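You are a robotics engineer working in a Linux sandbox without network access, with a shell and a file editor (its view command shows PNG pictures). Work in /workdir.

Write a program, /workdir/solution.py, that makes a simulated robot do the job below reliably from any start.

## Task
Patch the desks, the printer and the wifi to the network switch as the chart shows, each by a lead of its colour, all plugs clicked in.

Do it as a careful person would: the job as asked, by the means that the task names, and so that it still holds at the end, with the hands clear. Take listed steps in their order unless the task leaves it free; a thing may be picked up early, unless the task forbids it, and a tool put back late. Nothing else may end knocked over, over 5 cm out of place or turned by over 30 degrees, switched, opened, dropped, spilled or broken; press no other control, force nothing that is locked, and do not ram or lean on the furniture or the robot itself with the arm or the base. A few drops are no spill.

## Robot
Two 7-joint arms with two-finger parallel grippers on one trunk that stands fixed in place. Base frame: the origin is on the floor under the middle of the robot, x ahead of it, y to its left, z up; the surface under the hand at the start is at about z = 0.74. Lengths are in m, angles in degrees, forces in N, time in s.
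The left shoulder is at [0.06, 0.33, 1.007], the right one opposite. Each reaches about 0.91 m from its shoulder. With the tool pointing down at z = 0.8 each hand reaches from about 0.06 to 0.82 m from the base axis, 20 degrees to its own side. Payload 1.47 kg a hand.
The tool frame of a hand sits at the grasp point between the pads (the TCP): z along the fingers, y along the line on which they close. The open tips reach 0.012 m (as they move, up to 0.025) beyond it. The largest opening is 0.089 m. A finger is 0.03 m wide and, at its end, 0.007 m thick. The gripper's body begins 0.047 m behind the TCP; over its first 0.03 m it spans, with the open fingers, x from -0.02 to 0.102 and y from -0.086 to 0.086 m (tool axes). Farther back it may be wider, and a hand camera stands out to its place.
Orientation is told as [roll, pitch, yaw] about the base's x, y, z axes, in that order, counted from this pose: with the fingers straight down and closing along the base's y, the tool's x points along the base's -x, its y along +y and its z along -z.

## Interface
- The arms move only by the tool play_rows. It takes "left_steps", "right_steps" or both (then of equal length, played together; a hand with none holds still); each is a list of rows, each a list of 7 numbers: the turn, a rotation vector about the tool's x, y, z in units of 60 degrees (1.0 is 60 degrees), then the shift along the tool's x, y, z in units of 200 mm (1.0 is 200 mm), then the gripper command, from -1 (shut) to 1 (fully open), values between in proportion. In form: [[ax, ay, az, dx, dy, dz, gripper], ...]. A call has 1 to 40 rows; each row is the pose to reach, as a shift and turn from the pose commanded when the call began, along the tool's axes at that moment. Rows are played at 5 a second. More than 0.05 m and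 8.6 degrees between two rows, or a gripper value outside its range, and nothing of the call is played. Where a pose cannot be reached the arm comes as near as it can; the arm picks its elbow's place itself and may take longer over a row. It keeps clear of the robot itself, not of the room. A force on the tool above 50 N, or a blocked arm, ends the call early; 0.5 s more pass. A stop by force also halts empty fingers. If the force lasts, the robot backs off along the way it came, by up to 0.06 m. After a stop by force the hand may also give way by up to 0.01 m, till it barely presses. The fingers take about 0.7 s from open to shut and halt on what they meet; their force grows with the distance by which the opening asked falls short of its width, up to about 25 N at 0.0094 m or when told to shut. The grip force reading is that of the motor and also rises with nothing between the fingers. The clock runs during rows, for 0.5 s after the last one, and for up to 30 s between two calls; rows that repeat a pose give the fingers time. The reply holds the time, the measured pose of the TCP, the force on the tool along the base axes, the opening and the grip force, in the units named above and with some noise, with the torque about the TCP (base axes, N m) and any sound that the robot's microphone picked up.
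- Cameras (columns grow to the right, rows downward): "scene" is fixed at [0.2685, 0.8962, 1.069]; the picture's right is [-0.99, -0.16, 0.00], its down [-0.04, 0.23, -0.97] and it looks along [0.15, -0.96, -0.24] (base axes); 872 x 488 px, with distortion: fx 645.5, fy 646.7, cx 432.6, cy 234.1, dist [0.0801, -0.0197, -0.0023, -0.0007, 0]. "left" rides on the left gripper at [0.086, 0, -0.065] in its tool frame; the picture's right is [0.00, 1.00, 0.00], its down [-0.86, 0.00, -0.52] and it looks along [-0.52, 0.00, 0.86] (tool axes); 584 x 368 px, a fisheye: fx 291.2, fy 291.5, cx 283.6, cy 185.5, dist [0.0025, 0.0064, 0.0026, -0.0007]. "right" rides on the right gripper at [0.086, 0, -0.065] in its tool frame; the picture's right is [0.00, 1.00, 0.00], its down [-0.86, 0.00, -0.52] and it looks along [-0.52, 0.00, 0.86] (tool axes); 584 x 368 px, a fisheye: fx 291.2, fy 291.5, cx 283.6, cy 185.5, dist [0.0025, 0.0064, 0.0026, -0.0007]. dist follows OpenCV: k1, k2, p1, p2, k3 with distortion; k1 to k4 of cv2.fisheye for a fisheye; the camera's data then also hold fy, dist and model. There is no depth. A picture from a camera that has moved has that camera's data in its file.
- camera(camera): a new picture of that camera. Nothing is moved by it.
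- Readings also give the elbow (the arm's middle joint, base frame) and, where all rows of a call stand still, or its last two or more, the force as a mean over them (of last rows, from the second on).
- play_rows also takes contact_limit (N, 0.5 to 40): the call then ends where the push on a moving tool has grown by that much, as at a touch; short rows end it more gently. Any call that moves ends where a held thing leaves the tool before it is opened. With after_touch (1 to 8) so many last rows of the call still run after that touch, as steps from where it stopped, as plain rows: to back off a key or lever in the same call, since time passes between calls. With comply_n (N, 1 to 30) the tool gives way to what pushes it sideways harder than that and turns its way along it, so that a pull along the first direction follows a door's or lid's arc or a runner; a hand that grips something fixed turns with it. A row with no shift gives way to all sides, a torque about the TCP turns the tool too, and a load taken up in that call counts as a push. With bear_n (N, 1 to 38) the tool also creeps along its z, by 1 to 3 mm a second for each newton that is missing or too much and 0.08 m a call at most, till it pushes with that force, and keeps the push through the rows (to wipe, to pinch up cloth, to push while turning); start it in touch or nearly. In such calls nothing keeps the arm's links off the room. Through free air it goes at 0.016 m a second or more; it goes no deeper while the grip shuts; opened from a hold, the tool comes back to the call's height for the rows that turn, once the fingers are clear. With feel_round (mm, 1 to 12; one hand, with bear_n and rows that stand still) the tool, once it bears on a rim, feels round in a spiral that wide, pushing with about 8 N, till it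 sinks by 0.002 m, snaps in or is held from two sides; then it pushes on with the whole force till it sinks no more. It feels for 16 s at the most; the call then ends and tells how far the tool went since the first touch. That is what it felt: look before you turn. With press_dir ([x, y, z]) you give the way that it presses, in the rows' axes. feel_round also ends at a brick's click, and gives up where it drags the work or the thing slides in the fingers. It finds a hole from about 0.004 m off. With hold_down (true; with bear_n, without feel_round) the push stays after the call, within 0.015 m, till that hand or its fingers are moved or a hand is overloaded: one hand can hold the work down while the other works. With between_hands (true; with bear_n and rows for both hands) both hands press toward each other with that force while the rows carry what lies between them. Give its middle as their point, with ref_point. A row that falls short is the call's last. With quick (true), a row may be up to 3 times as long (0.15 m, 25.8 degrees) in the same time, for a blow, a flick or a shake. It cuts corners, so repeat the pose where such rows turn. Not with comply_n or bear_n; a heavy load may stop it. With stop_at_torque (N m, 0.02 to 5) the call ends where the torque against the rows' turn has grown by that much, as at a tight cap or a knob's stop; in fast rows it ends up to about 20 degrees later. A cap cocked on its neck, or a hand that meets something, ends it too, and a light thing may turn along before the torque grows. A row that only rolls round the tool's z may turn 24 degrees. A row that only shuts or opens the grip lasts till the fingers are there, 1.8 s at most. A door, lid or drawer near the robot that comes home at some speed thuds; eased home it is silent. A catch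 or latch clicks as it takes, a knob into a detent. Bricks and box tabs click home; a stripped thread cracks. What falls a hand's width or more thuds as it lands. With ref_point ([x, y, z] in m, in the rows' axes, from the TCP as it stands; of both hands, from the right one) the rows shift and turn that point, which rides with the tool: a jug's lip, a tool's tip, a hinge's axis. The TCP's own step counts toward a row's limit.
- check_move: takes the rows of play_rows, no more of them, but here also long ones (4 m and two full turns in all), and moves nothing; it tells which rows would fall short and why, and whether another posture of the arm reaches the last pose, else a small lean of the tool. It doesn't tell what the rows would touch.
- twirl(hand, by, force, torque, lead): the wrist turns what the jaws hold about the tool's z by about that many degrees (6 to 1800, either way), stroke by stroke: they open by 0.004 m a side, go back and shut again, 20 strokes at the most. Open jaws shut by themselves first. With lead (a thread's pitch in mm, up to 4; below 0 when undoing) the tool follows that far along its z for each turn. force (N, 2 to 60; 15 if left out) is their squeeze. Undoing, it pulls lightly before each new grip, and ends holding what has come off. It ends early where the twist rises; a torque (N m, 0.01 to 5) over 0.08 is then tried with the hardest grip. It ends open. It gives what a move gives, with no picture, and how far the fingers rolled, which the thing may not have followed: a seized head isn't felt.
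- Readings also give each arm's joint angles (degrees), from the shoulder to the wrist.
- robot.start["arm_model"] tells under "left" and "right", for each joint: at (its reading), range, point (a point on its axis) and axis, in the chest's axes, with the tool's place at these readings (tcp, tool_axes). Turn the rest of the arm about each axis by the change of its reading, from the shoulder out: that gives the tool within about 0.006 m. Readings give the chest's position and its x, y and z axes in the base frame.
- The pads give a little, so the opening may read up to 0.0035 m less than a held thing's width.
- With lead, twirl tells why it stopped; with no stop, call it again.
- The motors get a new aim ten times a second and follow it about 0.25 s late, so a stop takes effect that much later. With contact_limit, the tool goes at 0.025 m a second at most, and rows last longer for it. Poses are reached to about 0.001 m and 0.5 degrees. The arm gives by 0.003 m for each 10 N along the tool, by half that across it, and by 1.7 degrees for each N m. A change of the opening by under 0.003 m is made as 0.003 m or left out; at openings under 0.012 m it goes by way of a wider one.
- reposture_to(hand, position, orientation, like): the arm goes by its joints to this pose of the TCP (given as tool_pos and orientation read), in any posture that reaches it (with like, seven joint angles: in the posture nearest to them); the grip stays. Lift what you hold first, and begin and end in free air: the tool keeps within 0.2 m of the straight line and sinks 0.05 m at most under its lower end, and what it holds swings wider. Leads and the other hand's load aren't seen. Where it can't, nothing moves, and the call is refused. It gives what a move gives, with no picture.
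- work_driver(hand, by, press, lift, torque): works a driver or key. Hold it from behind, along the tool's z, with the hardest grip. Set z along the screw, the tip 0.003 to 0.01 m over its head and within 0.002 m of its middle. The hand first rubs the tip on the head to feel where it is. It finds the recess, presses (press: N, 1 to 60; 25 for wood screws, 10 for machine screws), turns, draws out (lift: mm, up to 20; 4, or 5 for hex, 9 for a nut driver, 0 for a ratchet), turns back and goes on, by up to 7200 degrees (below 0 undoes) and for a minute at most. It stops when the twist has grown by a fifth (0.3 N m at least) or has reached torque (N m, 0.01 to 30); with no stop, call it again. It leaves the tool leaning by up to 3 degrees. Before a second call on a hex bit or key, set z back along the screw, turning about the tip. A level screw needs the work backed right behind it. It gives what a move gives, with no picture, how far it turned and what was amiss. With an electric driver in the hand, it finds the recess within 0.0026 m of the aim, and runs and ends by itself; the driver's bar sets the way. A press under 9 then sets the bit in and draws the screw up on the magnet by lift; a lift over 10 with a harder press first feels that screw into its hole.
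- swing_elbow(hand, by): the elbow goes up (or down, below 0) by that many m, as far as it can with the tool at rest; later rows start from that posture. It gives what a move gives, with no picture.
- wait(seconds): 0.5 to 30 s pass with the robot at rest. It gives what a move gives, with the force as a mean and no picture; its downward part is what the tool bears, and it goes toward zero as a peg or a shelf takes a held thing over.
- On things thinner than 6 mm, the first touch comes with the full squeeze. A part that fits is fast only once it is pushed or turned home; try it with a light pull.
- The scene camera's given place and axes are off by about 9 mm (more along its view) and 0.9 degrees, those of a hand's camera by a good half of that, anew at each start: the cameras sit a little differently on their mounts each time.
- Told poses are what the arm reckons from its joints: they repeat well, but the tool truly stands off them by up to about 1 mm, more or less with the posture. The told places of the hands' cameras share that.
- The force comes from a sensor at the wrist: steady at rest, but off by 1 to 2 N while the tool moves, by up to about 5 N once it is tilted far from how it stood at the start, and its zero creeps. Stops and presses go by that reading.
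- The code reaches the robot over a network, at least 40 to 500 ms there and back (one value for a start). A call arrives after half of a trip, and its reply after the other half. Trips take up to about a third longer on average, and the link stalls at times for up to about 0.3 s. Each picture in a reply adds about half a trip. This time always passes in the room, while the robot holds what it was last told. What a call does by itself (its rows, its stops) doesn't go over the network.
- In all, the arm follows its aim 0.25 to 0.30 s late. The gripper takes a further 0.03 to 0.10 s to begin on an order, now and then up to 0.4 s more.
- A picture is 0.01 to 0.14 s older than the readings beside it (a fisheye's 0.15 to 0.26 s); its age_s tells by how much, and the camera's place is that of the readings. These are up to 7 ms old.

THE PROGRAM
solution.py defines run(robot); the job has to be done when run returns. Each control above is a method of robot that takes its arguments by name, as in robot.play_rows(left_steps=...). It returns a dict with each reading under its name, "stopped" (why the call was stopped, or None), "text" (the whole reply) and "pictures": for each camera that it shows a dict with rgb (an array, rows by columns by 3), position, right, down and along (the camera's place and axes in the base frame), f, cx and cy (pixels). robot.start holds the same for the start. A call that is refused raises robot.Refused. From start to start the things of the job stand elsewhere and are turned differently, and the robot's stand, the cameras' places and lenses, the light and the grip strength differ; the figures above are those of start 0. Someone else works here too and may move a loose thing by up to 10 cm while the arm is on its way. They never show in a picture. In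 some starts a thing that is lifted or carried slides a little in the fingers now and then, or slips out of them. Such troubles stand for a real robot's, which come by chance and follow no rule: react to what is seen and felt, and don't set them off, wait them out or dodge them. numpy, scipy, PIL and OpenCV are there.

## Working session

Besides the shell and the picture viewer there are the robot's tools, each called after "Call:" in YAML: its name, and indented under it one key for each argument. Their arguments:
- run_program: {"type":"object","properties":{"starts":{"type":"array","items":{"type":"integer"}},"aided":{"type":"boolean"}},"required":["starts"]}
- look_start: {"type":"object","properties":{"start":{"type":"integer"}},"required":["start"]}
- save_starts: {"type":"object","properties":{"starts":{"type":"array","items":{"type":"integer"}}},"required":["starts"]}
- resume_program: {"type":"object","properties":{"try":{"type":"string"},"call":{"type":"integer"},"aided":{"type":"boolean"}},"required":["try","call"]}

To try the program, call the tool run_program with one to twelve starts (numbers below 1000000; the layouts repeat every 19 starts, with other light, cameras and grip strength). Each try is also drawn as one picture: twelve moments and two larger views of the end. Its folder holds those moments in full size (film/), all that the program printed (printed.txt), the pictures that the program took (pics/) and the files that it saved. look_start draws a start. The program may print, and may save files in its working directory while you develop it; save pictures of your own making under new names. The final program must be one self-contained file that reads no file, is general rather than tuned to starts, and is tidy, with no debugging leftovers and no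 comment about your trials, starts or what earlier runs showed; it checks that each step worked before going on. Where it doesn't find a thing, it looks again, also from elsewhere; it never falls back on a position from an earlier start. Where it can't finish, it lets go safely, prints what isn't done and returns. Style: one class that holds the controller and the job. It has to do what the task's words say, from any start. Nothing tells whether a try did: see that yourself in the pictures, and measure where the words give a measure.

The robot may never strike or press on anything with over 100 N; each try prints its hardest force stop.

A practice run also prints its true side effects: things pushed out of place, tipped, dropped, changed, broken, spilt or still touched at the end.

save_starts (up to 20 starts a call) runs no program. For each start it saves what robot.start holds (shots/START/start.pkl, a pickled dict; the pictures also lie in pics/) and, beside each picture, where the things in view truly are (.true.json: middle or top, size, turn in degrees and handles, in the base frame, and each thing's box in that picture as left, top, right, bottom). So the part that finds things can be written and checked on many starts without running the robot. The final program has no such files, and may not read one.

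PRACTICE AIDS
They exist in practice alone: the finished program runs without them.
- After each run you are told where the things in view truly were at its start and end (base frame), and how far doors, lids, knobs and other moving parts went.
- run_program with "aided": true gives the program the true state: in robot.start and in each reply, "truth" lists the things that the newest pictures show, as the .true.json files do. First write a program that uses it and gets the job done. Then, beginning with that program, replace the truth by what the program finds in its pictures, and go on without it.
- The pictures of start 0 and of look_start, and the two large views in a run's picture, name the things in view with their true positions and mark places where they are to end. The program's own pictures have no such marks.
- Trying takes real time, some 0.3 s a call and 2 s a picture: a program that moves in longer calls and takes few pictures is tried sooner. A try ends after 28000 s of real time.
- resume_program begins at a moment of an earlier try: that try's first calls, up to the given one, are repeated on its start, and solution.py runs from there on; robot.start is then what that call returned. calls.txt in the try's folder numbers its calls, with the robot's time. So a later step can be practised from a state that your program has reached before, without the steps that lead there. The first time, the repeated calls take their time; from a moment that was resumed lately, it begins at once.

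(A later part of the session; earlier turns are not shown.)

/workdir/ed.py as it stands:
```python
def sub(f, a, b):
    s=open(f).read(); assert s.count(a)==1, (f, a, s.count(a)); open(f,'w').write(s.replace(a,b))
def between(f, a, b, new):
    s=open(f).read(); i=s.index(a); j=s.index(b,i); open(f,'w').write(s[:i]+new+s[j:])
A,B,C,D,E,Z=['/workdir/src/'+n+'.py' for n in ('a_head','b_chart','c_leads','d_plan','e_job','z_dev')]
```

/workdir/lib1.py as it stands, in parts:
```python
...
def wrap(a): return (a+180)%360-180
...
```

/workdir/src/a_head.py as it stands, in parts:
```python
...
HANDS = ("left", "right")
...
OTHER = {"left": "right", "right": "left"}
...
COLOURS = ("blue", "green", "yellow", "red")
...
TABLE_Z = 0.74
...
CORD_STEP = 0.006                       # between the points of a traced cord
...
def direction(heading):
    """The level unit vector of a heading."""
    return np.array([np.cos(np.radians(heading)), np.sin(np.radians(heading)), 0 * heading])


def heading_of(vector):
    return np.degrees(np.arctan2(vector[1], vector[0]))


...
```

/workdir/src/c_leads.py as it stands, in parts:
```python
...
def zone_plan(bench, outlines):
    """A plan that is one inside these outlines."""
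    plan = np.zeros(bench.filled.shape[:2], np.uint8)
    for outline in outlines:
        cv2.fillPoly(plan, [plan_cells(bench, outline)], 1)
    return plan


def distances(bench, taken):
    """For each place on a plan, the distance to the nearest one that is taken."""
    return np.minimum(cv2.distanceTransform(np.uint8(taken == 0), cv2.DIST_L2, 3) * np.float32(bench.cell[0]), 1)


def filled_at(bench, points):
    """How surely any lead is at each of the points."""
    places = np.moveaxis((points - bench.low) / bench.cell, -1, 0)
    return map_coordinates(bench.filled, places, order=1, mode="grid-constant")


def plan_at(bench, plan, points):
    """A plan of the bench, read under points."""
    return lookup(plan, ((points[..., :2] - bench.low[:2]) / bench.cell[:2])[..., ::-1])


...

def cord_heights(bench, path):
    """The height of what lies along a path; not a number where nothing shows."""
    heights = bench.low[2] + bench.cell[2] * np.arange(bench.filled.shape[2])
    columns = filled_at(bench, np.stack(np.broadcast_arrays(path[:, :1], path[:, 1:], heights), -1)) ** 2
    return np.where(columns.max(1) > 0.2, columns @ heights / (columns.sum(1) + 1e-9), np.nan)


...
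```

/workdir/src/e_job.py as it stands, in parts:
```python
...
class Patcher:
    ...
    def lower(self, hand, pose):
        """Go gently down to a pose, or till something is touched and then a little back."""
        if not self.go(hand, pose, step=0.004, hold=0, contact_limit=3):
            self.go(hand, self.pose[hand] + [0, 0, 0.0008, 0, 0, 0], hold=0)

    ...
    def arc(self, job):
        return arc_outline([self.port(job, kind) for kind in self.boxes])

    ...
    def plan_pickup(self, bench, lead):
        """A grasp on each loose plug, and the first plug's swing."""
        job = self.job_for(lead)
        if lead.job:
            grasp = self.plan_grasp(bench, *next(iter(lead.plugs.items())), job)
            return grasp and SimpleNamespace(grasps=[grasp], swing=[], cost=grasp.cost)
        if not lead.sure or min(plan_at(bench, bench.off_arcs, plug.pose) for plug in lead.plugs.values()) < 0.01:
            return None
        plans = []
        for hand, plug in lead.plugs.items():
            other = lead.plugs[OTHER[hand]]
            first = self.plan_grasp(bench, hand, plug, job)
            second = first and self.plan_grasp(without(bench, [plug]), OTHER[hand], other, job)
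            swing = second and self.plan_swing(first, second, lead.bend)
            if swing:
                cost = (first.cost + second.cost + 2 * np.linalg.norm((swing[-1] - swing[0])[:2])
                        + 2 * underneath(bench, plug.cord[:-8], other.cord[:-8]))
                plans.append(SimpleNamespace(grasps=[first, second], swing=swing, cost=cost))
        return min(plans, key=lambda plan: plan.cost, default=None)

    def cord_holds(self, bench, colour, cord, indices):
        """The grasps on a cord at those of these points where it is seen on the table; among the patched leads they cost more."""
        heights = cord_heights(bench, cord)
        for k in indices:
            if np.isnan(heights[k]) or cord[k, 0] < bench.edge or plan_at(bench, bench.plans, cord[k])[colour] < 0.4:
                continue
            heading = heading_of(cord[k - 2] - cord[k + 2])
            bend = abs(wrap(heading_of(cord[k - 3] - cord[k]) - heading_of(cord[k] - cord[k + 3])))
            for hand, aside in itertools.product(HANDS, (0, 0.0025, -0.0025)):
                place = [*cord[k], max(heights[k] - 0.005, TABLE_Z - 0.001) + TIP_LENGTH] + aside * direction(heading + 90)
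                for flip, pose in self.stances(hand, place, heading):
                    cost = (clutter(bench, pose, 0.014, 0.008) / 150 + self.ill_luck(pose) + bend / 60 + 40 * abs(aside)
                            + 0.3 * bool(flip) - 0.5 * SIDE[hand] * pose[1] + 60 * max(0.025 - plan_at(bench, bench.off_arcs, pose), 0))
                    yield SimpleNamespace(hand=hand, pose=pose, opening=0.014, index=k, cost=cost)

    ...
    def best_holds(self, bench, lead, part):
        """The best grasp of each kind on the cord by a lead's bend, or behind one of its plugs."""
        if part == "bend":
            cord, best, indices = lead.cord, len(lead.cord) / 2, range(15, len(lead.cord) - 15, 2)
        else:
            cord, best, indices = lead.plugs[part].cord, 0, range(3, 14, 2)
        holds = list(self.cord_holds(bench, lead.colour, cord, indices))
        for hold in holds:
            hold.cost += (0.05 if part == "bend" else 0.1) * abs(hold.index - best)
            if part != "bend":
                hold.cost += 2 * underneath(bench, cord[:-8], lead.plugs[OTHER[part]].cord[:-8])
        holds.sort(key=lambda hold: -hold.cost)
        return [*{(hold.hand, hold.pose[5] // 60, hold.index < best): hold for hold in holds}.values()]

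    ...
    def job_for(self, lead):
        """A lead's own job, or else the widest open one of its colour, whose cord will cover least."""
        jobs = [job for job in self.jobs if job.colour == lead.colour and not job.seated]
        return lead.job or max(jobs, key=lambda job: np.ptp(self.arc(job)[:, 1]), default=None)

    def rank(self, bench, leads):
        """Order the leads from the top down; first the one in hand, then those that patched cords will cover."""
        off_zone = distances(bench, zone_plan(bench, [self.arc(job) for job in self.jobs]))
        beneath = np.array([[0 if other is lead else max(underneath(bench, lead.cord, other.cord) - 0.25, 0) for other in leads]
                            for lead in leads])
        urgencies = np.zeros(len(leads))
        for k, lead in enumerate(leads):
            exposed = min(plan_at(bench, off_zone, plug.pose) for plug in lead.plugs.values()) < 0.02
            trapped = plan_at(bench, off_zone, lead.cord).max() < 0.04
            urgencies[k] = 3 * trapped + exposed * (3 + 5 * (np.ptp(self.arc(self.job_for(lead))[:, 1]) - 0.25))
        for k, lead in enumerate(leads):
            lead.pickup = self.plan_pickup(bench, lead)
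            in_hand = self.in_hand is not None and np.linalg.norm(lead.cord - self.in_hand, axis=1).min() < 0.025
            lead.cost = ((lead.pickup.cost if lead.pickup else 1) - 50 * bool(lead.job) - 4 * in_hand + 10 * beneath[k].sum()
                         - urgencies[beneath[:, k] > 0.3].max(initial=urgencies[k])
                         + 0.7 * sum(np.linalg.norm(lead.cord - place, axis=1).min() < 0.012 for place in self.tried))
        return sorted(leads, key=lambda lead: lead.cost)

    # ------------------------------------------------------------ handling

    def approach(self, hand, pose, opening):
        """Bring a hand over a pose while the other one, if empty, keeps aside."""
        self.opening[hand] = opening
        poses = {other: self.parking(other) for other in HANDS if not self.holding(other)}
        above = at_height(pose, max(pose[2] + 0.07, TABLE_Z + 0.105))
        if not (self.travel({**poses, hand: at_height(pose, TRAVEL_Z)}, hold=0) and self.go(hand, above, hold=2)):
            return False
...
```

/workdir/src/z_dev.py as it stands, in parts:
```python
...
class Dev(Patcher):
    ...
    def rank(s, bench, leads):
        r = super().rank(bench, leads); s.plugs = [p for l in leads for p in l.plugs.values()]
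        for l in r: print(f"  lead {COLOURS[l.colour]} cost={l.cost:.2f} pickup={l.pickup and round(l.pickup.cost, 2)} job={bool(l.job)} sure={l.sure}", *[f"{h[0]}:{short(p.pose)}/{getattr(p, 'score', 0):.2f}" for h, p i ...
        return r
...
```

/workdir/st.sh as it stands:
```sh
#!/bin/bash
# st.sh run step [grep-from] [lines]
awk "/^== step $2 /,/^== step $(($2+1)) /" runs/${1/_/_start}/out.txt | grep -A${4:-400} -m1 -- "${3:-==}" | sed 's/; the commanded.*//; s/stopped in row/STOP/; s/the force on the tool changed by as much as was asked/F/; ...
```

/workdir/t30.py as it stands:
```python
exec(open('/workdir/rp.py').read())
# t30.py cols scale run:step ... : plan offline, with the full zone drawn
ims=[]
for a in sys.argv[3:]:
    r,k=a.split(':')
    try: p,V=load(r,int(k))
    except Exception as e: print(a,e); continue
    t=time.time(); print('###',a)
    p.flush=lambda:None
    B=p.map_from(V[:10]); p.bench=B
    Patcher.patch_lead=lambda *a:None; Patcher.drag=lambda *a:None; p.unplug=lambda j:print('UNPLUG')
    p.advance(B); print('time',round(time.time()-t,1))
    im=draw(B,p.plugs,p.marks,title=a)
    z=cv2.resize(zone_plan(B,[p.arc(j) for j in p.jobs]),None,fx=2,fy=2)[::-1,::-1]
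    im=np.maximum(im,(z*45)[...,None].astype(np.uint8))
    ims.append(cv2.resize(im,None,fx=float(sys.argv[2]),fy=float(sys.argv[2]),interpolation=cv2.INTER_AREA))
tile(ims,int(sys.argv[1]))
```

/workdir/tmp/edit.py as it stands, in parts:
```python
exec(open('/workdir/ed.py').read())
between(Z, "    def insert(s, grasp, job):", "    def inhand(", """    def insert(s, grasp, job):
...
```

View /workdir/tmp/a.png

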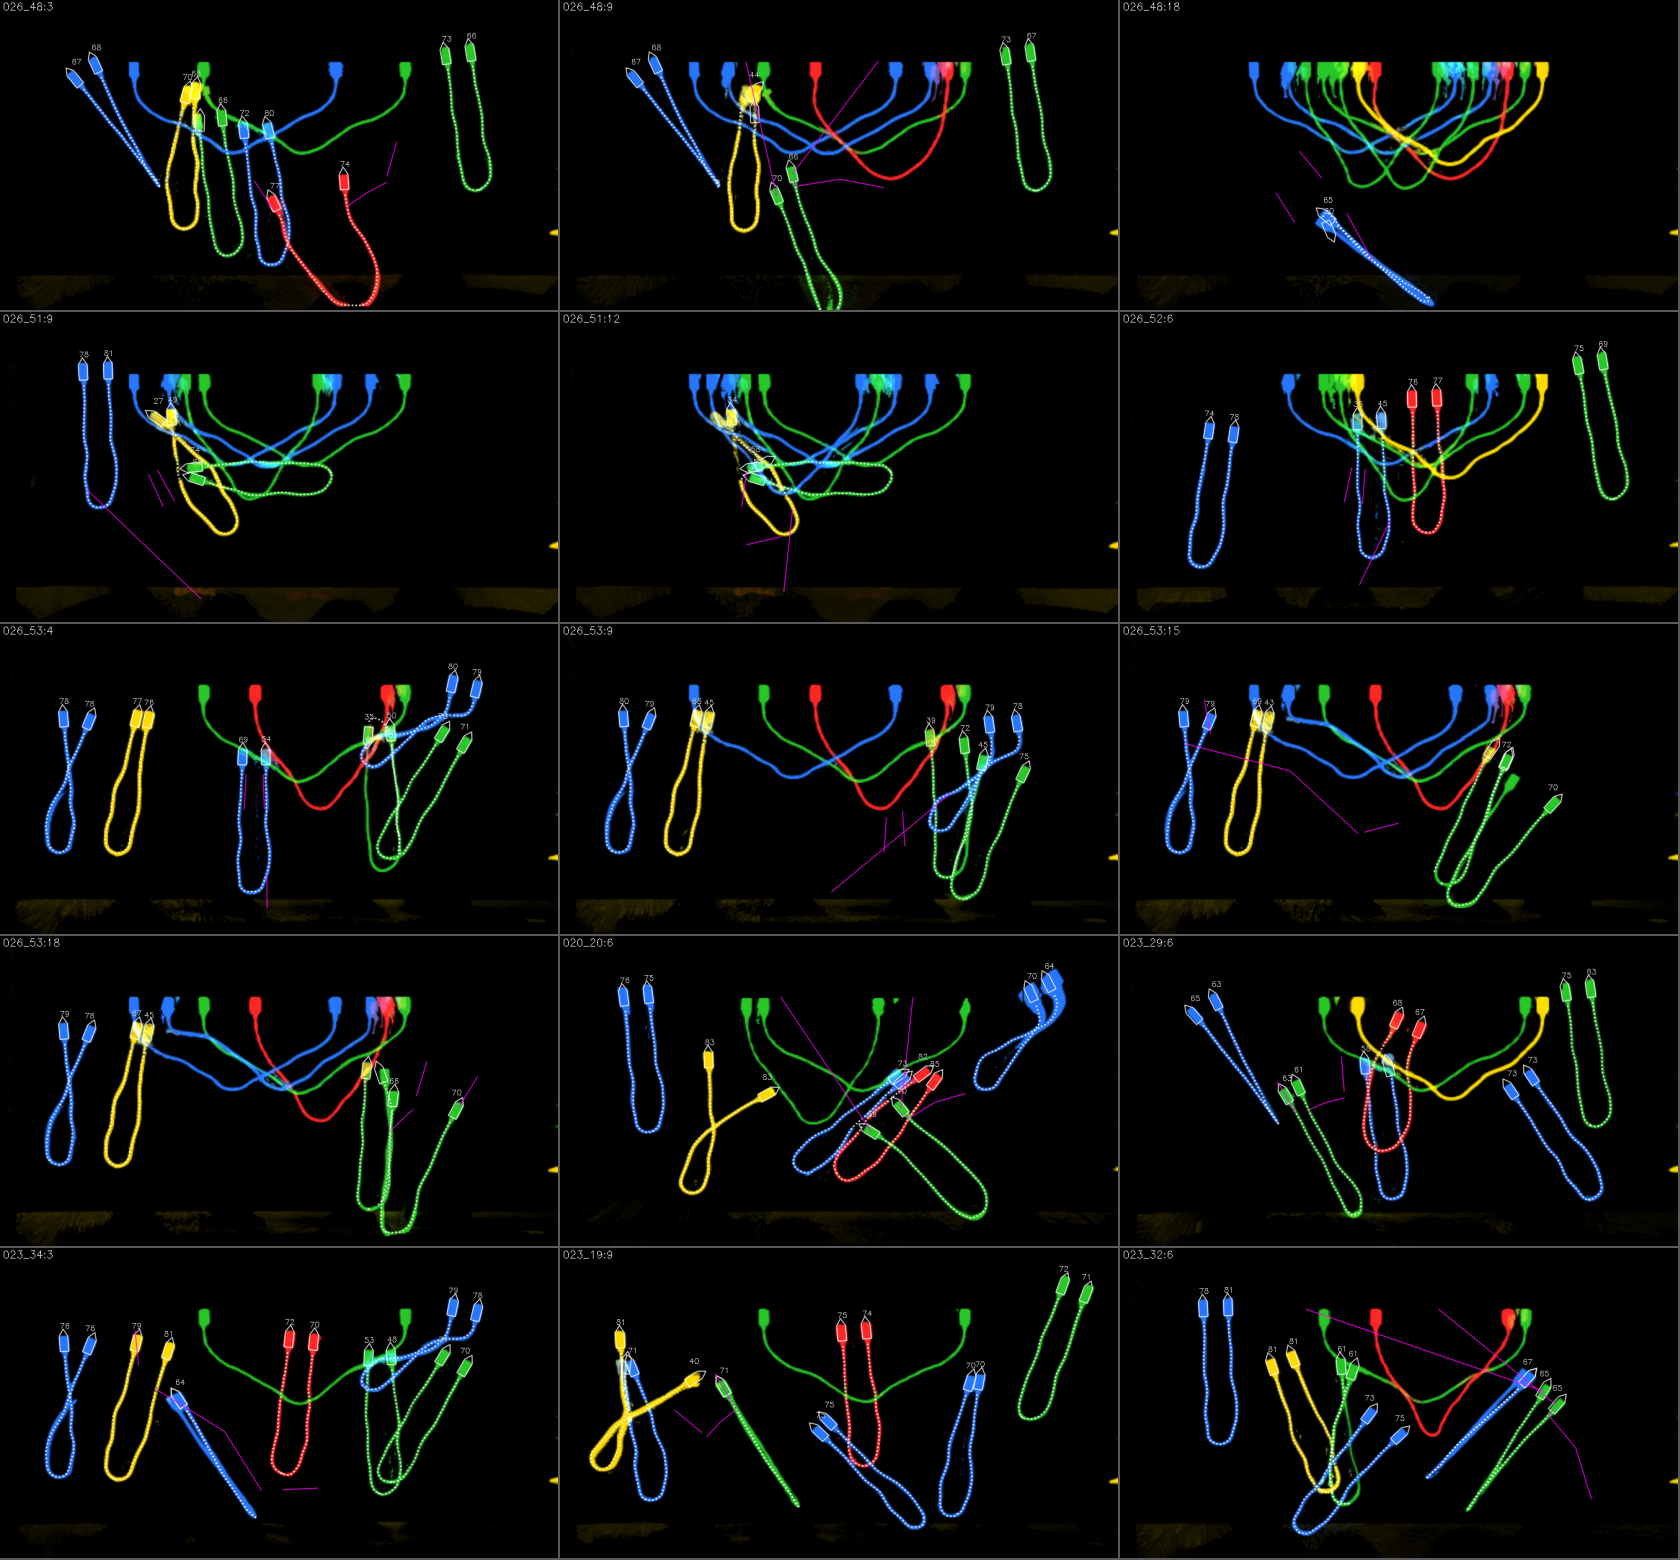

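```bash
cd /workdir && grep -c "left the tool" runs/0*/out.txt | grep -v ":0"; grep -h "< take" runs/0{11,12,15,18,19,20,21,22,23,24,25,26}*/out.txt | wc -l; for r in $(grep -l "left the tool" runs/0*/out.txt); do echo $r; grep -B5 "left the tool" $r | sed 's/J=\[[^]]*\]//' | cut -c1-230 | head -7; done
```

```text
runs/009_start7/out.txt:1
runs/011_start0/out.txt:1
runs/015_start14/out.txt:2
runs/020_start27/out.txt:1
runs/023_start19/out.txt:1
runs/026_start51/out.txt:1
1058
runs/009_start7/out.txt
  None right t=121.0 r=192 cmd=[ 0.5158 -0.1215  0.767 ] pos=[0.511, -0.1208, 0.7762] o=[-3.6, 7.2, -26.4] F=[0.0, -0.1, 0.4] T=[0.01, 0.01, 0.0] w=0.0276 ff=0.0 ['stops so far: 1, the hardest at 67 N'] 
  shut right t=122.0 r=193 cmd=[ 0.5158 -0.1215  0.767 ] pos=[0.5109, -0.1208, 0.7761] o=[-3.6, 7.2, -26.4] F=[-0.2, 0.0, 0.3] T=[0.0, -0.02, 0.0] w=0.0144 ff=28.1 ['stops so far: 1, the hardest at 67 N'] 
  lift right t=123.0 r=195 cmd=[ 0.5158 -0.1215  0.837 ] pos=[0.5205, -0.1217, 0.8451] o=[-3.7, 7.2, -26.4] F=[-0.2, -0.6, -0.3] T=[0.05, -0.01, 0.0] w=0.0144 ff=28.3 ['stops so far: 1, the hardest at 67 N'] 
  pre right t=125.1 r=199 cmd=[ 0.5585 -0.049   0.8015] pos=[0.5583, -0.0484, 0.8032] o=[0.2, 8.1, -0.1] F=[-0.5, -0.2, 0.1] T=[0.01, -0.05, 0.0] w=0.0144 ff=28.3 ['stops so far: 1, the hardest at 67 N'] 
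  None right t=126.0 r=201 cmd=[ 0.5655 -0.049   0.8015] pos=[0.5629, -0.0483, 0.8027] o=[0.2, 8.3, 0.0] F=[-4.3, -0.1, 1.3] T=[-0.02, 0.03, 0.03] w=0.0144 ff=28.1 ['stops so far: 1, the hardest at 67 N'] 
  feel right t=134.3 r=216 cmd=[ 0.5707 -0.0475  0.8093] pos=[0.5707, -0.0475, 0.8093] o=[-0.5, 8.1, -0.2] F=[-0.2, 0.0, 0.4] T=[-0.01, -0.02, 0.01] w=0.0 ff=22.4 ['the right tool went since the first touch: [0.0079, 0.0004, 0.006
runs/011_start0/out.txt
      #41 t=57.1 l n=16 cl=3 p=[0.3971, 0.1044, 0.7691] o=[-0.3, -0.3, 11.2] F=[0.5, 0.1, 1.6] w=0.0277 stopped in row 16 (left hand): the force on the tool changed by as much as was asked; the commanded pose now lies on the row's
      #42 t=58.1 l n=1 cl=None p=[0.3961, 0.1043, 0.7695] o=[-0.3, -0.3, 11.2] F=[0.9, -0.3, 0.8] w=0.0277
      #43 t=59.3 l n=1 cl=None p=[0.3962, 0.1045, 0.7696] o=[-0.4, -0.3, 11.2] F=[0.7, -0.3, 0.2] w=0.0148
  < take 0.0148
  < pick {ahead=0.0124 below=0.0236 pitch=0.0000 upright=True}
      #44 t=61.7 l n=5 cl=4 p=[0.3964, 0.1047, 0.8137] o=[-0.4, -0.3, 11.2] F=[0.5, -0.3, 0.2] w=0.0 stopped in row 3 (left hand): the held thing left the tool; the commanded pose is now the measured one
runs/015_start14/out.txt
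      #115 t=196.9 l n=17 cl=3 p=[0.4178, -0.0509, 0.7653] o=[0.2, -0.2, 17.4] F=[-0.1, 0.0, 0.4] w=0.0277  ez=1.21
      #116 t=198.1 l n=1 cl=None p=[0.4181, -0.0508, 0.7656] o=[-0.3, -0.1, 17.4] F=[-0.3, -0.2, 0.3] w=0.0144  ez=1.21
  < take 0.0144
      #117 t=199.1 l n=1 cl=None p=[0.4181, -0.0509, 0.7656] o=[-0.3, -0.1, 17.4] F=[-0.4, 0.0, 0.3] w=0.0144  ez=1.21
  < pick True
      #119 t=202.0 l n=3 cl=4 p=[0.4091, -0.0551, 0.8115] o=[0.2, 0.1, 16.3] F=[-0.3, 0.1, 0.2] w=0.0  ez=1.23 stopped in row 3 (left hand): the held thing left the tool; the commanded pose is now the measured one
--
runs/020_start27/out.txt
  > take right [0.3069 0.0256 0.7695 0.0 0.0 -17.3] 
      #851 t=1519.5 r n=16 cl=3 p=[0.3073, 0.0259, 0.7693] o=[-0.1, -0.1, -17.5] F=[0.2, 0.1, 0.3] w=0.0283  ez=1.28
      #852 t=1520.9 r n=1 cl=None p=[0.3073, 0.0261, 0.7694] o=[-0.1, -0.1, -17.5] F=[0.0, 0.1, 0.2] w=0.0144  ez=1.28
  < take 0.0144
  < pick True
      #853 t=1523.5 r n=3 cl=4 p=[0.2966, 0.0306, 0.816] o=[-0.2, 0.3, -16.0] F=[0.2, 0.3, 0.1] w=0.0  ez=1.29 stopped in row 3 (right hand): the held thing left the tool; the commanded pose is now the measured one
runs/023_start19/out.txt
  < take 0.0143
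  < pick True
      #781 t=1428.1 l n=6 cl=4 p=[0.3827, -0.0428, 0.8751] o=[-20.0, 0.2, 2.2] F=[-0.3, -0.5, -0.3] w=0.0143  ez=1.30
      #781 t=1428.1 r n=6 cl=4 p=[0.4029, -0.1834, 0.8753] o=[0.0, 0.0, -18.3] F=[-0.2, 0.2, 0.3] w=0.0143  ez=1.30
      #782 t=1429.5 l n=5 cl=4 p=[0.3818, -0.0427, 0.8959] o=[-20.0, 0.2, 2.2] F=[-0.4, 0.0, -0.6] w=0.0143  ez=1.30
      #782 t=1429.5 r n=5 cl=4 p=[0.4031, -0.1834, 0.8963] o=[0.0, -0.1, -18.3] F=[0.4, 0.2, 0.7] w=0.0  ez=1.30 heard: thud stopped in row 2 (right hand): the held thing left the tool; the commanded pose is now the measured one
runs/026_start51/out.txt
      #165 t=328.3 r n=15 cl=3 p=[0.4519, -0.04, 0.7721] o=[-0.2, 0.1, -5.3] F=[0.2, -0.1, -0.1] w=0.0276  ez=1.26
      #166 t=330.0 r n=1 cl=None p=[0.4519, -0.0399, 0.7724] o=[-0.2, 0.1, -5.3] F=[0.3, 0.1, -0.4] w=0.0164  ez=1.26
  < take 0.0164
  < pick True
      #167 t=332.5 l n=6 cl=4 p=[0.4193, 0.1169, 0.843] o=[-20.1, 0.0, 36.3] F=[-0.6, -0.2, 0.0] w=0.0144  ez=1.30
      #167 t=332.5 r n=6 cl=4 p=[0.4522, -0.0398, 0.8162] o=[-0.1, 0.0, -5.3] F=[0.5, 0.0, -0.1] w=0.0  ez=1.27 stopped in row 3 (right hand): the held thing left the tool; the commanded pose is now the measured one
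```

```bash
cd /workdir && cat t24.py; grep -c "heard: pop" runs/02*/out.txt | grep -v ":0"; ./st.sh 026_53 23 "lead" 8 | cut -c1-220; python3 sm.py 026_38 026_48 026_50 026_52 | cut -c1-170
```

```text
exec(open('/workdir/rp.py').read())
# why are leads in the clear not picked up?
for a in sys.argv[1:]:
  r,ks=a.split(':')
  for k in ks.split(','):
    p,V=load(r,int(k)); B=p.map_from(V[:10])
    for l in p.find_leads(B):
        if l.job or not l.sure: continue
        P=l.plugs; job=p.job_for(l)
        off=min(plan_at(B,B.off_arcs,q.pose) for q in P.values())
        if off<0.003 or abs(P['left'].pose[1]-p.middle[1])>0.3 or p.plan_pickup(B,l): continue
        why=[]
        for h in HANDS:
            f=p.plan_grasp(B,h,P[h],job); s=p.plan_grasp(without(B,[P[h]]),OTHER[h],P[OTHER[h]],job)
            fr=p.plan_grasp(B,h,P[h],job,99); sr=p.plan_grasp(without(B,[P[h]]),OTHER[h],P[OTHER[h]],job,99)
            why.append(f"{h[0]}: first={fr and round(fr.cost,1)}{'F' if fr and fr.flip else ''} second={sr and round(sr.cost,1)}{'F' if sr and sr.flip else ''} swing={bool(fr and sr and p.plan_swing(fr,sr,l.bend))}")
        print(r,k,COLOURS[l.colour][0],[f"{q.pose[0]:.2f},{q.pose[1]:.2f},h{q.pose[5]:.0f}" for q in P.values()],'gap %.0f off %.0f'%(1000*np.linalg.norm(P['left'].pose[:2]-P['right'].pose[:2]),off*1000),*why)
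lead yellow cost=-0.84 pickup=None job=False sure=True l:[0.4936 0.3290 0.7464 0.0 -1.3 -11.8]/0.72 r:[0.4924 0.3084 0.7465 0.0 -1.3 -7.3]/0.59
lead blue cost=13.55 pickup=0.05 job=False sure=True l:[0.4620 0.3892 0.7460 0.0 1.6 15.9]/0.78 r:[0.3148 0.1427 0.7459 0.0 0.7 -80.0]/0.74
lead green cost=55.95 pickup=None job=False sure=False l:[0.4532 -0.1200 0.7463 0.0 1.4 -2.5]/0.73 r:[0.4175 -0.1336 0.7462 0.0 -1.2 -16.0]/0.72
lead green cost=62.17 pickup=None job=False sure=False l:[0.4272 -0.1360 0.7400 0.0 0.0 -16.0]/0.00 r:[0.4098 -0.1196 0.7400 0.0 0.0 4.0]/0.00
DRAG draw yellow {hold={hand=left pose=[0.3810 0.3132 0.7635 0.0 0.0 9.2] opening=0.0140 index=57 cost=1.2021} route=([0.3810 0.3132 0.7935 0.0 0.0 9.2],[0.3371 0.2736 0.7935 0.0 0.0 21.6],[0.2880 0.2346 0.7935 0.0 0.0 3
#935 t=1556.5 l n=10 p=[0.3812,0.3129,0.8999] o=[0.2,0.1,9.2] F=[0.6,-0.6,-0.4] w=0.0144
#935 t=1556.5 r n=10 p=[0.3613,-0.4209,1.0593] o=[-0.2,0.3,-60.0] F=[0.1,0.2,0.3] w=0.0144
#936 t=1558.0 l n=4 p=[0.38,0.3136,0.8457] o=[-0.3,0.1,9.2] F=[0.5,-0.5,-0.4] w=0.0144
> take left [0.3810 0.3132 0.7635 0.0 0.0 9.2] 
##### 026_38
0 s0 PATCHG4 L(0.43,-0.08,z6,h-46) w14.5 fp(0.45,-0.03,h-28) R(0.45,-0.03,z6,h-28) w14.5 ok ok
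1 s2 drawB lk43(0.23,0.03)>(0.18,0.08,159)c1.7 w4.3
2 s2 PATCHB2 R(0.37,0.05,z8,h-10) w15.5 fp(0.37,0.09,h-0) L(0.37,0.09,z6,h-0) w14.5 x10 ok ok
3 s4 PATCHY6 LF(0.41,0.22,z9,h-67) w14.9 NOpartner NOpartner LAY_ASIDE
4 s4 drawR rk27(0.33,-0.01)>(0.19,-0.10,7)c2.9 w4.3
5 s4 PATCHR7 L(0.35,-0.01,z6,h17) w14.9 fp(0.36,-0.05,h12) R(0.36,-0.05,z6,h12) w14.5 ok ok
6 s6 drawG lk45(0.34,0.15)>(0.20,0.13,177)c2.9 w4.3
7 s6 PATCHG5 R(0.38,0.11,z6,h-2) w14.5 fp(0.38,0.14,h0) L(0.38,0.14,z6,h0) w14.5 ok ok
8 s8 swingrB rk3(0.39,-0.17)>(0.38,-0.20,-16)c1.2 w4.3
9 s8 PATCHB0 L(0.44,-0.15,z6,h-13) w14.9 fp(0.42,-0.21,h-24) R(0.42,-0.21,z6,h-24) w14.5 ok x2 ok
10 s10 swingrB lk3(0.42,0.34)>(0.36,0.24,141)c1.9 w4.3
11 s10 PATCHB1 R(0.39,0.21,z6,h-42) w14.5 fp(0.46,0.36,h-1) L(0.46,0.36,z6,h-1) w14.5 ok ok
12 s12 swingrY lk3(0.49,0.45)>(0.31,0.20,90)c2.4 w4.3
13 s12 PATCHY6 L(0.51,0.35,z8,h-1) w14.5 fp(0.31,0.16,h-90) R(0.31,0.16,z6,h-90) w14.5 ok ok
14 s14 drawG rk27(0.41,-0.25)>(0.29,-0.11,-31)c2.6 w4.3
15 s14 PATCHG3 L(0.45,-0.21,z6,h-33) w14.5 fp(0.42,-0.23,h-38) R(0.42,-0.23,z6,h-38) w14.5 ok ok
16 s16 END steps=16 seated=16 t=1449.5 real=3120 cpu=133
##### 026_48
0 s0 PATCHG4 L(0.57,-0.05,z6,h2) w14.4 fp(0.57,-0.09,h-3) R(0.57,-0.09,z6,h-3) w14.4 ok ok
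1 s2 PATCHB0 L(0.50,-0.13,z6,h35) w14.4 fp(0.52,-0.16,h28) RF(0.52,-0.16,z6,h28) w14.4 ok ok
2 s4 miss:g drawR lk33(0.41,0.09)>(0.25,-0.07,82)c3.7 w4.0
3 s4 miss:g swingrR rk3(0.41,-0.06)>(0.45,-0.12,-10)c1.9 w4.4
4 s4 miss:g PATCHR7 R(0.49,-0.13,z6,h-19) w14.4 fp(0.41,0.07,h37) L(0.41,0.07,z8,h37) w14.4 ok x5 ok
5 s6 miss:g drawB lk43(0.35,0.04)>(0.28,-0.01,172)c1.8 w4.4
6 s6 miss:g swingrB lk5(0.42,0.01)>(0.38,-0.10,-26)c1.5 w4.4
7 s6 miss:g PATCHB2 L(0.46,0.07,z6,h26) w14.4 fp(0.43,-0.12,h-30) R(0.43,-0.12,z6,h-30) w14.4 ok ok
8 s8 miss:g miss:y drawG lk29(0.37,0.16)>(0.26,0.09,22)c2.4 w4.4
9 s8 miss:y PATCHG3 R(0.47,0.12,z6,h14) w14.4 fp(0.43,0.15,h30) L(0.43,0.15,z6,h30) w14.8 ok ok
10 s10 miss:y drawY lk31(0.41,0.22)>(0.27,0.16,14)c1.6 w4.4
11 s10 swinglY lk3(0.42,0.19)>(0.37,0.26,42)c1.2 w4.0
12 s10 PATCHY6 R(0.47,0.18,z6,h9) w14.4 fp(0.39,0.29,h42) L(0.39,0.29,z9,h42) w14.4 ok x2 ok
13 s12 drawG rk45(0.48,-0.29)>(0.33,-0.13,-203)c2.6 w4.4
14 s12 swinglG rk3(0.47,-0.17)>(0.48,-0.14,-25)c0.5 w4.4
15 s12 PATCHG5 L(0.51,-0.16,z6,h-25) w14.4 fp(0.49,-0.21,h-32) R(0.49,-0.21,z7,h-32) w14.4 ok ok
16 s14 drawB lk31(0.46,0.25)>(0.26,0.12,30)c2.8 w4.0
17 s14 miss:b drawB rk47(0.33,0.16)>(0.31,0.07,-128)c3.3 w4.4
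18 s14 miss:b swingrB lk13(0.33,0.09)>(0.40,0.13,34)c3.9 w4.0
19 s14 miss:b swingrB lk3(0.45,0.16)>(0.45,-0.10,-46)c2.5 w4.0
20 s14 drawB lk43(0.34,-0.00)>(0.27,-0.10,178)c1.5 w4.4
21 s14 PATCHB1 L(0.42,0.05,z6,h40) w14.4 fp(0.46,-0.11,h-12) R(0.46,-0.11,z7,h-12) w14.4 ok ok
22 s16 END steps=22 seated=16 t=1650.3 real=3131 cpu=155
##### 026_50
0 s0 PATCHB0 L(0.49,-0.15,z7,h5) w14.9 fp(0.49,-0.18,h-4) R(0.49,-0.18,z7,h-4) w14.9 ok ok
1 s2 PATCHG4 R(0.46,-0.05,z8,h16) w15.2 NOpartner LAY_ASIDE
2 s2 PATCHG4 L(0.41,-0.20,z7,h-34) w14.5 fp(0.38,-0.10,h-11) R(0.38,-0.10,z7,h-11) w14.5 ok ok
3 s4 drawB lk29(0.26,0.06)>(0.17,0.00,-4)c2.6 w4.3
4 s4 PATCHB2 R(0.36,0.03,z6,h8) w14.5 fp(0.35,0.08,h20) L(0.35,0.08,z6,h20) w14.5 ok ok
5 s6 miss:g PATCHG3 L(0.49,-0.24,z7,h-12) w14.5 fp(0.48,-0.27,h-19) R(0.48,-0.27,z6,h-19) w14.5 ok ok
6 s8 miss:g drawR rk43(0.34,-0.08)>(0.18,-0.10,-173)c2.8 w4.3
7 s8 miss:g PATCHR7 L(0.35,-0.04,z7,h10) w14.5 fp(0.36,-0.06,h8) R(0.36,-0.06,z7,h8) w14.5 ok ok
8 s10 miss:g drawG lk23(0.30,0.15)>(0.19,0.10,21)c3.5 w4.3
9 s10 PATCHG5 R(0.35,0.14,z6,h13) w14.9 fp(0.33,0.16,h14) L(0.33,0.16,z6,h14) w14.5 ok ok
10 s12 drawB lk29(0.40,0.24)>(0.22,0.11,18)c3.9 w4.3
11 s12 drawB rk43(0.23,0.11)>(0.23,-0.01,-132)c3.1 w4.3
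12 s12 PATCHB1 RF(0.33,0.14,z11,h69) w14.9 fp(0.31,0.16,h63) fp(0.31,0.16,h62) LAY_ASIDE
13 s12 drawB rk29(0.21,-0.01)>(0.23,-0.11,45)c2.8 w4.3
14 s12 drawB rk43(0.24,-0.11)>(0.34,-0.28,-106)c2.2 w4.3
15 s12 PATCHB1 RF(0.36,-0.09,z7,h91) w14.9 fp(0.30,-0.11,h108) L(0.30,-0.11,z6,h108) w14.5 ok ok
16 s14 miss:y drawY rk43(0.24,0.00)>(0.23,-0.15,-122)c3.2 w4.3
17 s14 swingrY lk3(0.29,-0.02)>(0.36,-0.18,2)c1.4 w4.3
18 s14 PATCHY6 L(0.29,0.02,z6,h67) w14.5 fp(0.40,-0.18,h-4) R(0.40,-0.18,z7,h-4) w14.5 ok ok
19 s16 END steps=19 seated=16 t=1558.1 real=3393 cpu=141
##### 026_52
0 s0 PATCHB2 L(0.47,-0.14,z6,h5) w14.4 fp(0.47,-0.18,h-0) R(0.47,-0.18,z6,h-0) w14.4 ok ok
1 s2 PATCHG4 R(0.44,-0.09,z6,h18) w14.4 fp(0.43,-0.05,h21) L(0.43,-0.05,z6,h21) w14.8 ok ok
2 s4 drawG lk47(0.28,0.16)>(0.24,0.14,11)c2.0 w4.4
3 s4 PATCHG5 L(0.40,0.19,z6,h-0) w14.8 fp(0.40,0.15,h-9) R(0.40,0.15,z6,h-9) w14.8 ok ok
4 s6 miss:b drawY lk45(0.31,0.22)>(0.26,0.17,190)c1.3 w4.4
5 s6 miss:b PATCHY6 R(0.43,0.22,z6,h13) w14.8 fp(0.42,0.25,h21) L(0.42,0.25,z6,h21) w14.4 ok ok
6 s8 miss:b drawB lk23(0.31,0.06)>(0.21,0.11,-9)c3.2 w4.4
7 s8 PATCHB0 R(0.36,0.08,z7,h-13) w14.4 fp(0.36,0.11,h-10) L(0.36,0.11,z7,h-10) w14.4 ok ok
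8 s10 drawR rk29(0.31,0.03)>(0.15,-0.08,28)c4.2 w4.4
9 s10 PATCHR7 R(0.33,-0.07,z6,h20) w14.4 fp(0.32,-0.00,h28) L(0.32,-0.00,z6,h28) w14.8 ok ok
10 s12 swingrB lk3(0.41,0.32)>(0.27,0.11,104)c1.9 w4.4
11 s12 PATCHB1 L(0.44,0.32,z6,h18) w14.4 fp(0.28,0.07,h-79) R(0.28,0.07,z7,h-79) w14.4 ok ok
12 s14 drawG rk49(0.41,-0.31)>(0.29,-0.20,-186)c2.5 w4.4
13 s14 swinglG rk3(0.41,-0.22)>(0.42,-0.19,-11)c1.1 w4.4
14 s14 PATCHG3 L(0.45,-0.20,z6,h-11) w14.4 fp(0.44,-0.25,h-22) R(0.44,-0.25,z6,h-22) w14.4 ok ok
15 s16 END steps=15 seated=16 t=1467.7 real=2888 cpu=113
```

```bash
cd /workdir && python3 - <<'E'
exec(open('/workdir/ed.py').read())
sub(C,'''def filled_at(bench, points):
    """How surely any lead is at each of the points."""
    places = np.moveaxis((points - bench.low) / bench.cell, -1, 0)
    return map_coordinates(bench.filled, places, order=1, mode="grid-constant")''','''def filled_at(bench, points, colour=None):
    """How surely a lead, of this colour or of any, is at each of the points."""
    places = np.moveaxis((points - bench.low) / bench.cell, -1, 0)
    return map_coordinates(bench.filled if colour is None else bench.grid[..., colour], places, order=1, mode="grid-constant")''')
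s=open(C).read(); s=s[:s.index('def cord_heights')]
s+='''def cord_heights(bench, colour, path):
    """The height of a cord along a path; not a number where it does not show."""
    heights = bench.low[2] + bench.cell[2] * np.arange(bench.filled.shape[2])
    columns = filled_at(bench, np.stack(np.broadcast_arrays(path[:, :1], path[:, 1:], heights), -1), colour) ** 3
    return np.where(columns.max(1) > 0.06, columns @ heights / (columns.sum(1) + 1e-9), np.nan)


def underneath(bench, lower, upper, end=None):
    """At how many crossings one lead, or leg of a lead, passes under another; a doubtful crossing counts in part."""
    def straddles(a, b):
        runs, offsets = np.diff(a, axis=0)[:, None], b - a[:-1, None]
        return np.diff(runs[..., 0] * offsets[..., 1] > runs[..., 1] * offsets[..., 0], axis=1)

    path, other = lower.cord[:end], upper.cord[:end]
    gaps, count = np.linalg.norm(path[:, None] - other, axis=-1), 0.0
    distinct = 0.008 if lower.colour == upper.colour else 0
    for crossing in np.argwhere(straddles(path, other) & straddles(other, path).T):
        heights = []
        for part, apart, k in zip((lower, upper), (gaps.min(1), gaps.min(0)), crossing):
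            beside = [i for i in np.argsort(np.abs(np.arange(len(apart)) - k - 0.5)) if apart[i] > distinct][:4] or [k]
            heights.append(np.nan_to_num(cord_heights(bench, part.colour, part.cord[beside]), nan=TABLE_Z).mean())
        count += np.clip((heights[1] - heights[0]) / 0.002, 0, 1)
    return count


def make_lead(bench, plug, other, sure):
    """A loose lead with its line from plug to plug, these named by the side on which their legs leave the bend."""
    bend = (plug.cord[-1] + other.cord[-1]) / 2
    seen = min(max(np.sum(end.cord[:-6, 0] > bench.edge), 8) for end in (plug, other))
    legs = np.array([end.cord[seen - 8:seen] for end in (plug, other)])
    on_left = wrap(heading_of((legs[0] - legs[1]).mean(0)) - heading_of((legs[:, 0] - legs[:, -1]).sum(0))) > 0
    halves = [np.vstack([end.cord[0] + np.outer(CORD_STEP * np.arange(6, 0, -1), direction(end.pose[5])[:2]), end.cord])
              for end in (plug, other)]
    return SimpleNamespace(colour=plug.colour, bend=bend, cord=np.vstack([halves[0], halves[1][::-1]]), sure=sure, job=None,
                           plugs=dict(zip(HANDS, (plug, other) if on_left else (other, plug))))
'''
open(C,'w').write(s)
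sub(E,'underneath(bench, plug.cord[:-8], other.cord[:-8])','underneath(bench, plug, other, -8)')
sub(E,'underneath(bench, cord[:-8], lead.plugs[OTHER[part]].cord[:-8])','underneath(bench, lead.plugs[part], lead.plugs[OTHER[part]], -8)')
sub(E,'range(15, len(lead.cord) - 15, 2)','range(21, len(lead.cord) - 21, 2)')
sub(E,'heights = cord_heights(bench, cord)','heights = cord_heights(bench, colour, cord)')
sub(E,''' or cord[k, 0] < bench.edge or plan_at(bench, bench.plans, cord[k])[colour] < 0.4:''',''' or cord[k, 0] < bench.edge:''')
between(E,'    def rank(self, bench, leads):','    # ------------------------------------------------------------ handling','''    def rank(self, bench, leads):
        """Order the leads from the top down; first the one in hand, then those that would be worst off under patched cords."""
        off_zone = distances(bench, zone_plan(bench, [self.arc(job) for job in self.jobs]))
        under = np.array([[other is not lead and underneath(bench, lead, other) for other in leads] for lead in leads], float)
        beneath = np.clip(2 * (under - under.T) - 0.5, 0, 1)
        urgencies = np.zeros(len(leads))
        for k, lead in enumerate(leads):
            exposed = min(plan_at(bench, off_zone, plug.pose) for plug in lead.plugs.values()) < 0.02
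            trapped = plan_at(bench, off_zone, lead.bend) < 0.02
            span = np.ptp(self.arc(self.job_for(lead))[:, 1])
            urgencies[k] = 6 if trapped else exposed * (1.75 + 5 * span)
        for k, lead in enumerate(leads):
            lead.pickup = self.plan_pickup(bench, lead)
            in_hand = self.in_hand is not None and np.linalg.norm(lead.cord - self.in_hand, axis=1).min() < 0.025
            lead.cost = ((lead.pickup.cost if lead.pickup else 0) - 50 * bool(lead.job) - 4 * in_hand + 10 * beneath[k].sum()
                         - urgencies[k] - (beneath[:, k] * urgencies).max()
                         + 0.7 * sum(np.linalg.norm(lead.cord - place, axis=1).min() < 0.012 for place in self.tried))
        return sorted(leads, key=lambda lead: lead.cost)

''')
sub(Z,'''r = super().rank(bench, leads); s.plugs''','''r = super().rank(bench, leads); print('  under', *[f"{COLOURS[a.colour][0]}{a.bend[1]:.2f}<{COLOURS[b.colour][0]}{b.bend[1]:.2f}:{u:.1f}" for a in leads for b in leads if a is not b and (u := underneath(bench, a, b)) > 0.1]); s.plugs''')
E
python3 t30.py 3 0.7 026_38:0 020_20:0 019_2:0 022_3:0 019_6:0 019_7:0 025_8:0 026_48:0 025_11:0 026_50:0 026_51:0 026_53:0 025_17:0 026_53:23 026_51:12 > tmp/o.txt; grep -E "###|under|PATCH|DRAG" tmp/o.txt | cut -c1-200 | sed 's/{hold.*//; s/{grasps.*//' | paste - - -
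```

```text
### 026_38:0	  under b0.05<g0.05:2.0 b0.37<y0.40:4.0 r0.00<g0.05:4.0	  PATCH green {'panel': 4, 'switch': 6} 
### 020_20:0	  under b0.21<g0.22:1.0	  DRAG swingr green 
### 019_2:0	  under b-0.08<g-0.18:2.0 g-0.18<b-0.08:2.0	  PATCH green {'panel': 4, 'switch': 6} 
### 022_3:0	  under g0.20<y0.14:2.0 g-0.01<r0.02:1.0 r0.02<g-0.01:1.0	  PATCH green {'panel': 4, 'switch': 6} 
### 019_6:0	  under b-0.11<g-0.17:4.0 g-0.18<g-0.17:1.3	  DRAG draw green 
### 019_7:0	  under b0.28<g0.28:1.0 g0.28<b0.28:3.0	  DRAG draw blue 
### 025_8:0	  under b0.16<g0.12:1.0 g0.05<r0.01:1.0 r0.01<g0.05:3.0	  PATCH green {'panel': 4, 'switch': 6} 
### 026_48:0	  under b0.06<r0.07:3.0	  DRAG swingl red 
### 025_11:0	  under g-0.13<b-0.21:2.0	  PATCH green {'panel': 4, 'switch': 6} 
### 026_50:0	  under g-0.20<b-0.16:2.0 y0.36<b0.24:4.0 r-0.07<g-0.07:2.0	  PATCH blue {'panel': 0, 'switch': 2} 
### 026_51:0	  under b0.20<g0.14:1.0 g0.14<b0.20:3.0 g0.14<y0.15:1.0 y0.15<b0.20:2.0 y0.15<g0.14:1.0	  PATCH blue {'panel': 0, 'switch': 2} 
### 026_53:0	  under g-0.07<g-0.06:1.0 g-0.06<b-0.06:4.0 g-0.06<g-0.07:1.0	  DRAG draw blue 
### 025_17:0	  under b-0.10<g-0.14:1.0 g-0.14<b-0.10:1.0	  PATCH blue {'panel': 2, 'switch': 4} 
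### 026_53:23	  under g-0.08<g-0.12:3.0 g-0.12<g-0.08:1.0 y0.35<b0.36:2.0	  PATCH blue {'panel': 1, 'switch': 0} 
### 026_51:12	  under g-0.03<y0.14:1.0 y0.14<g-0.03:2.0	  DRAG draw green 
```

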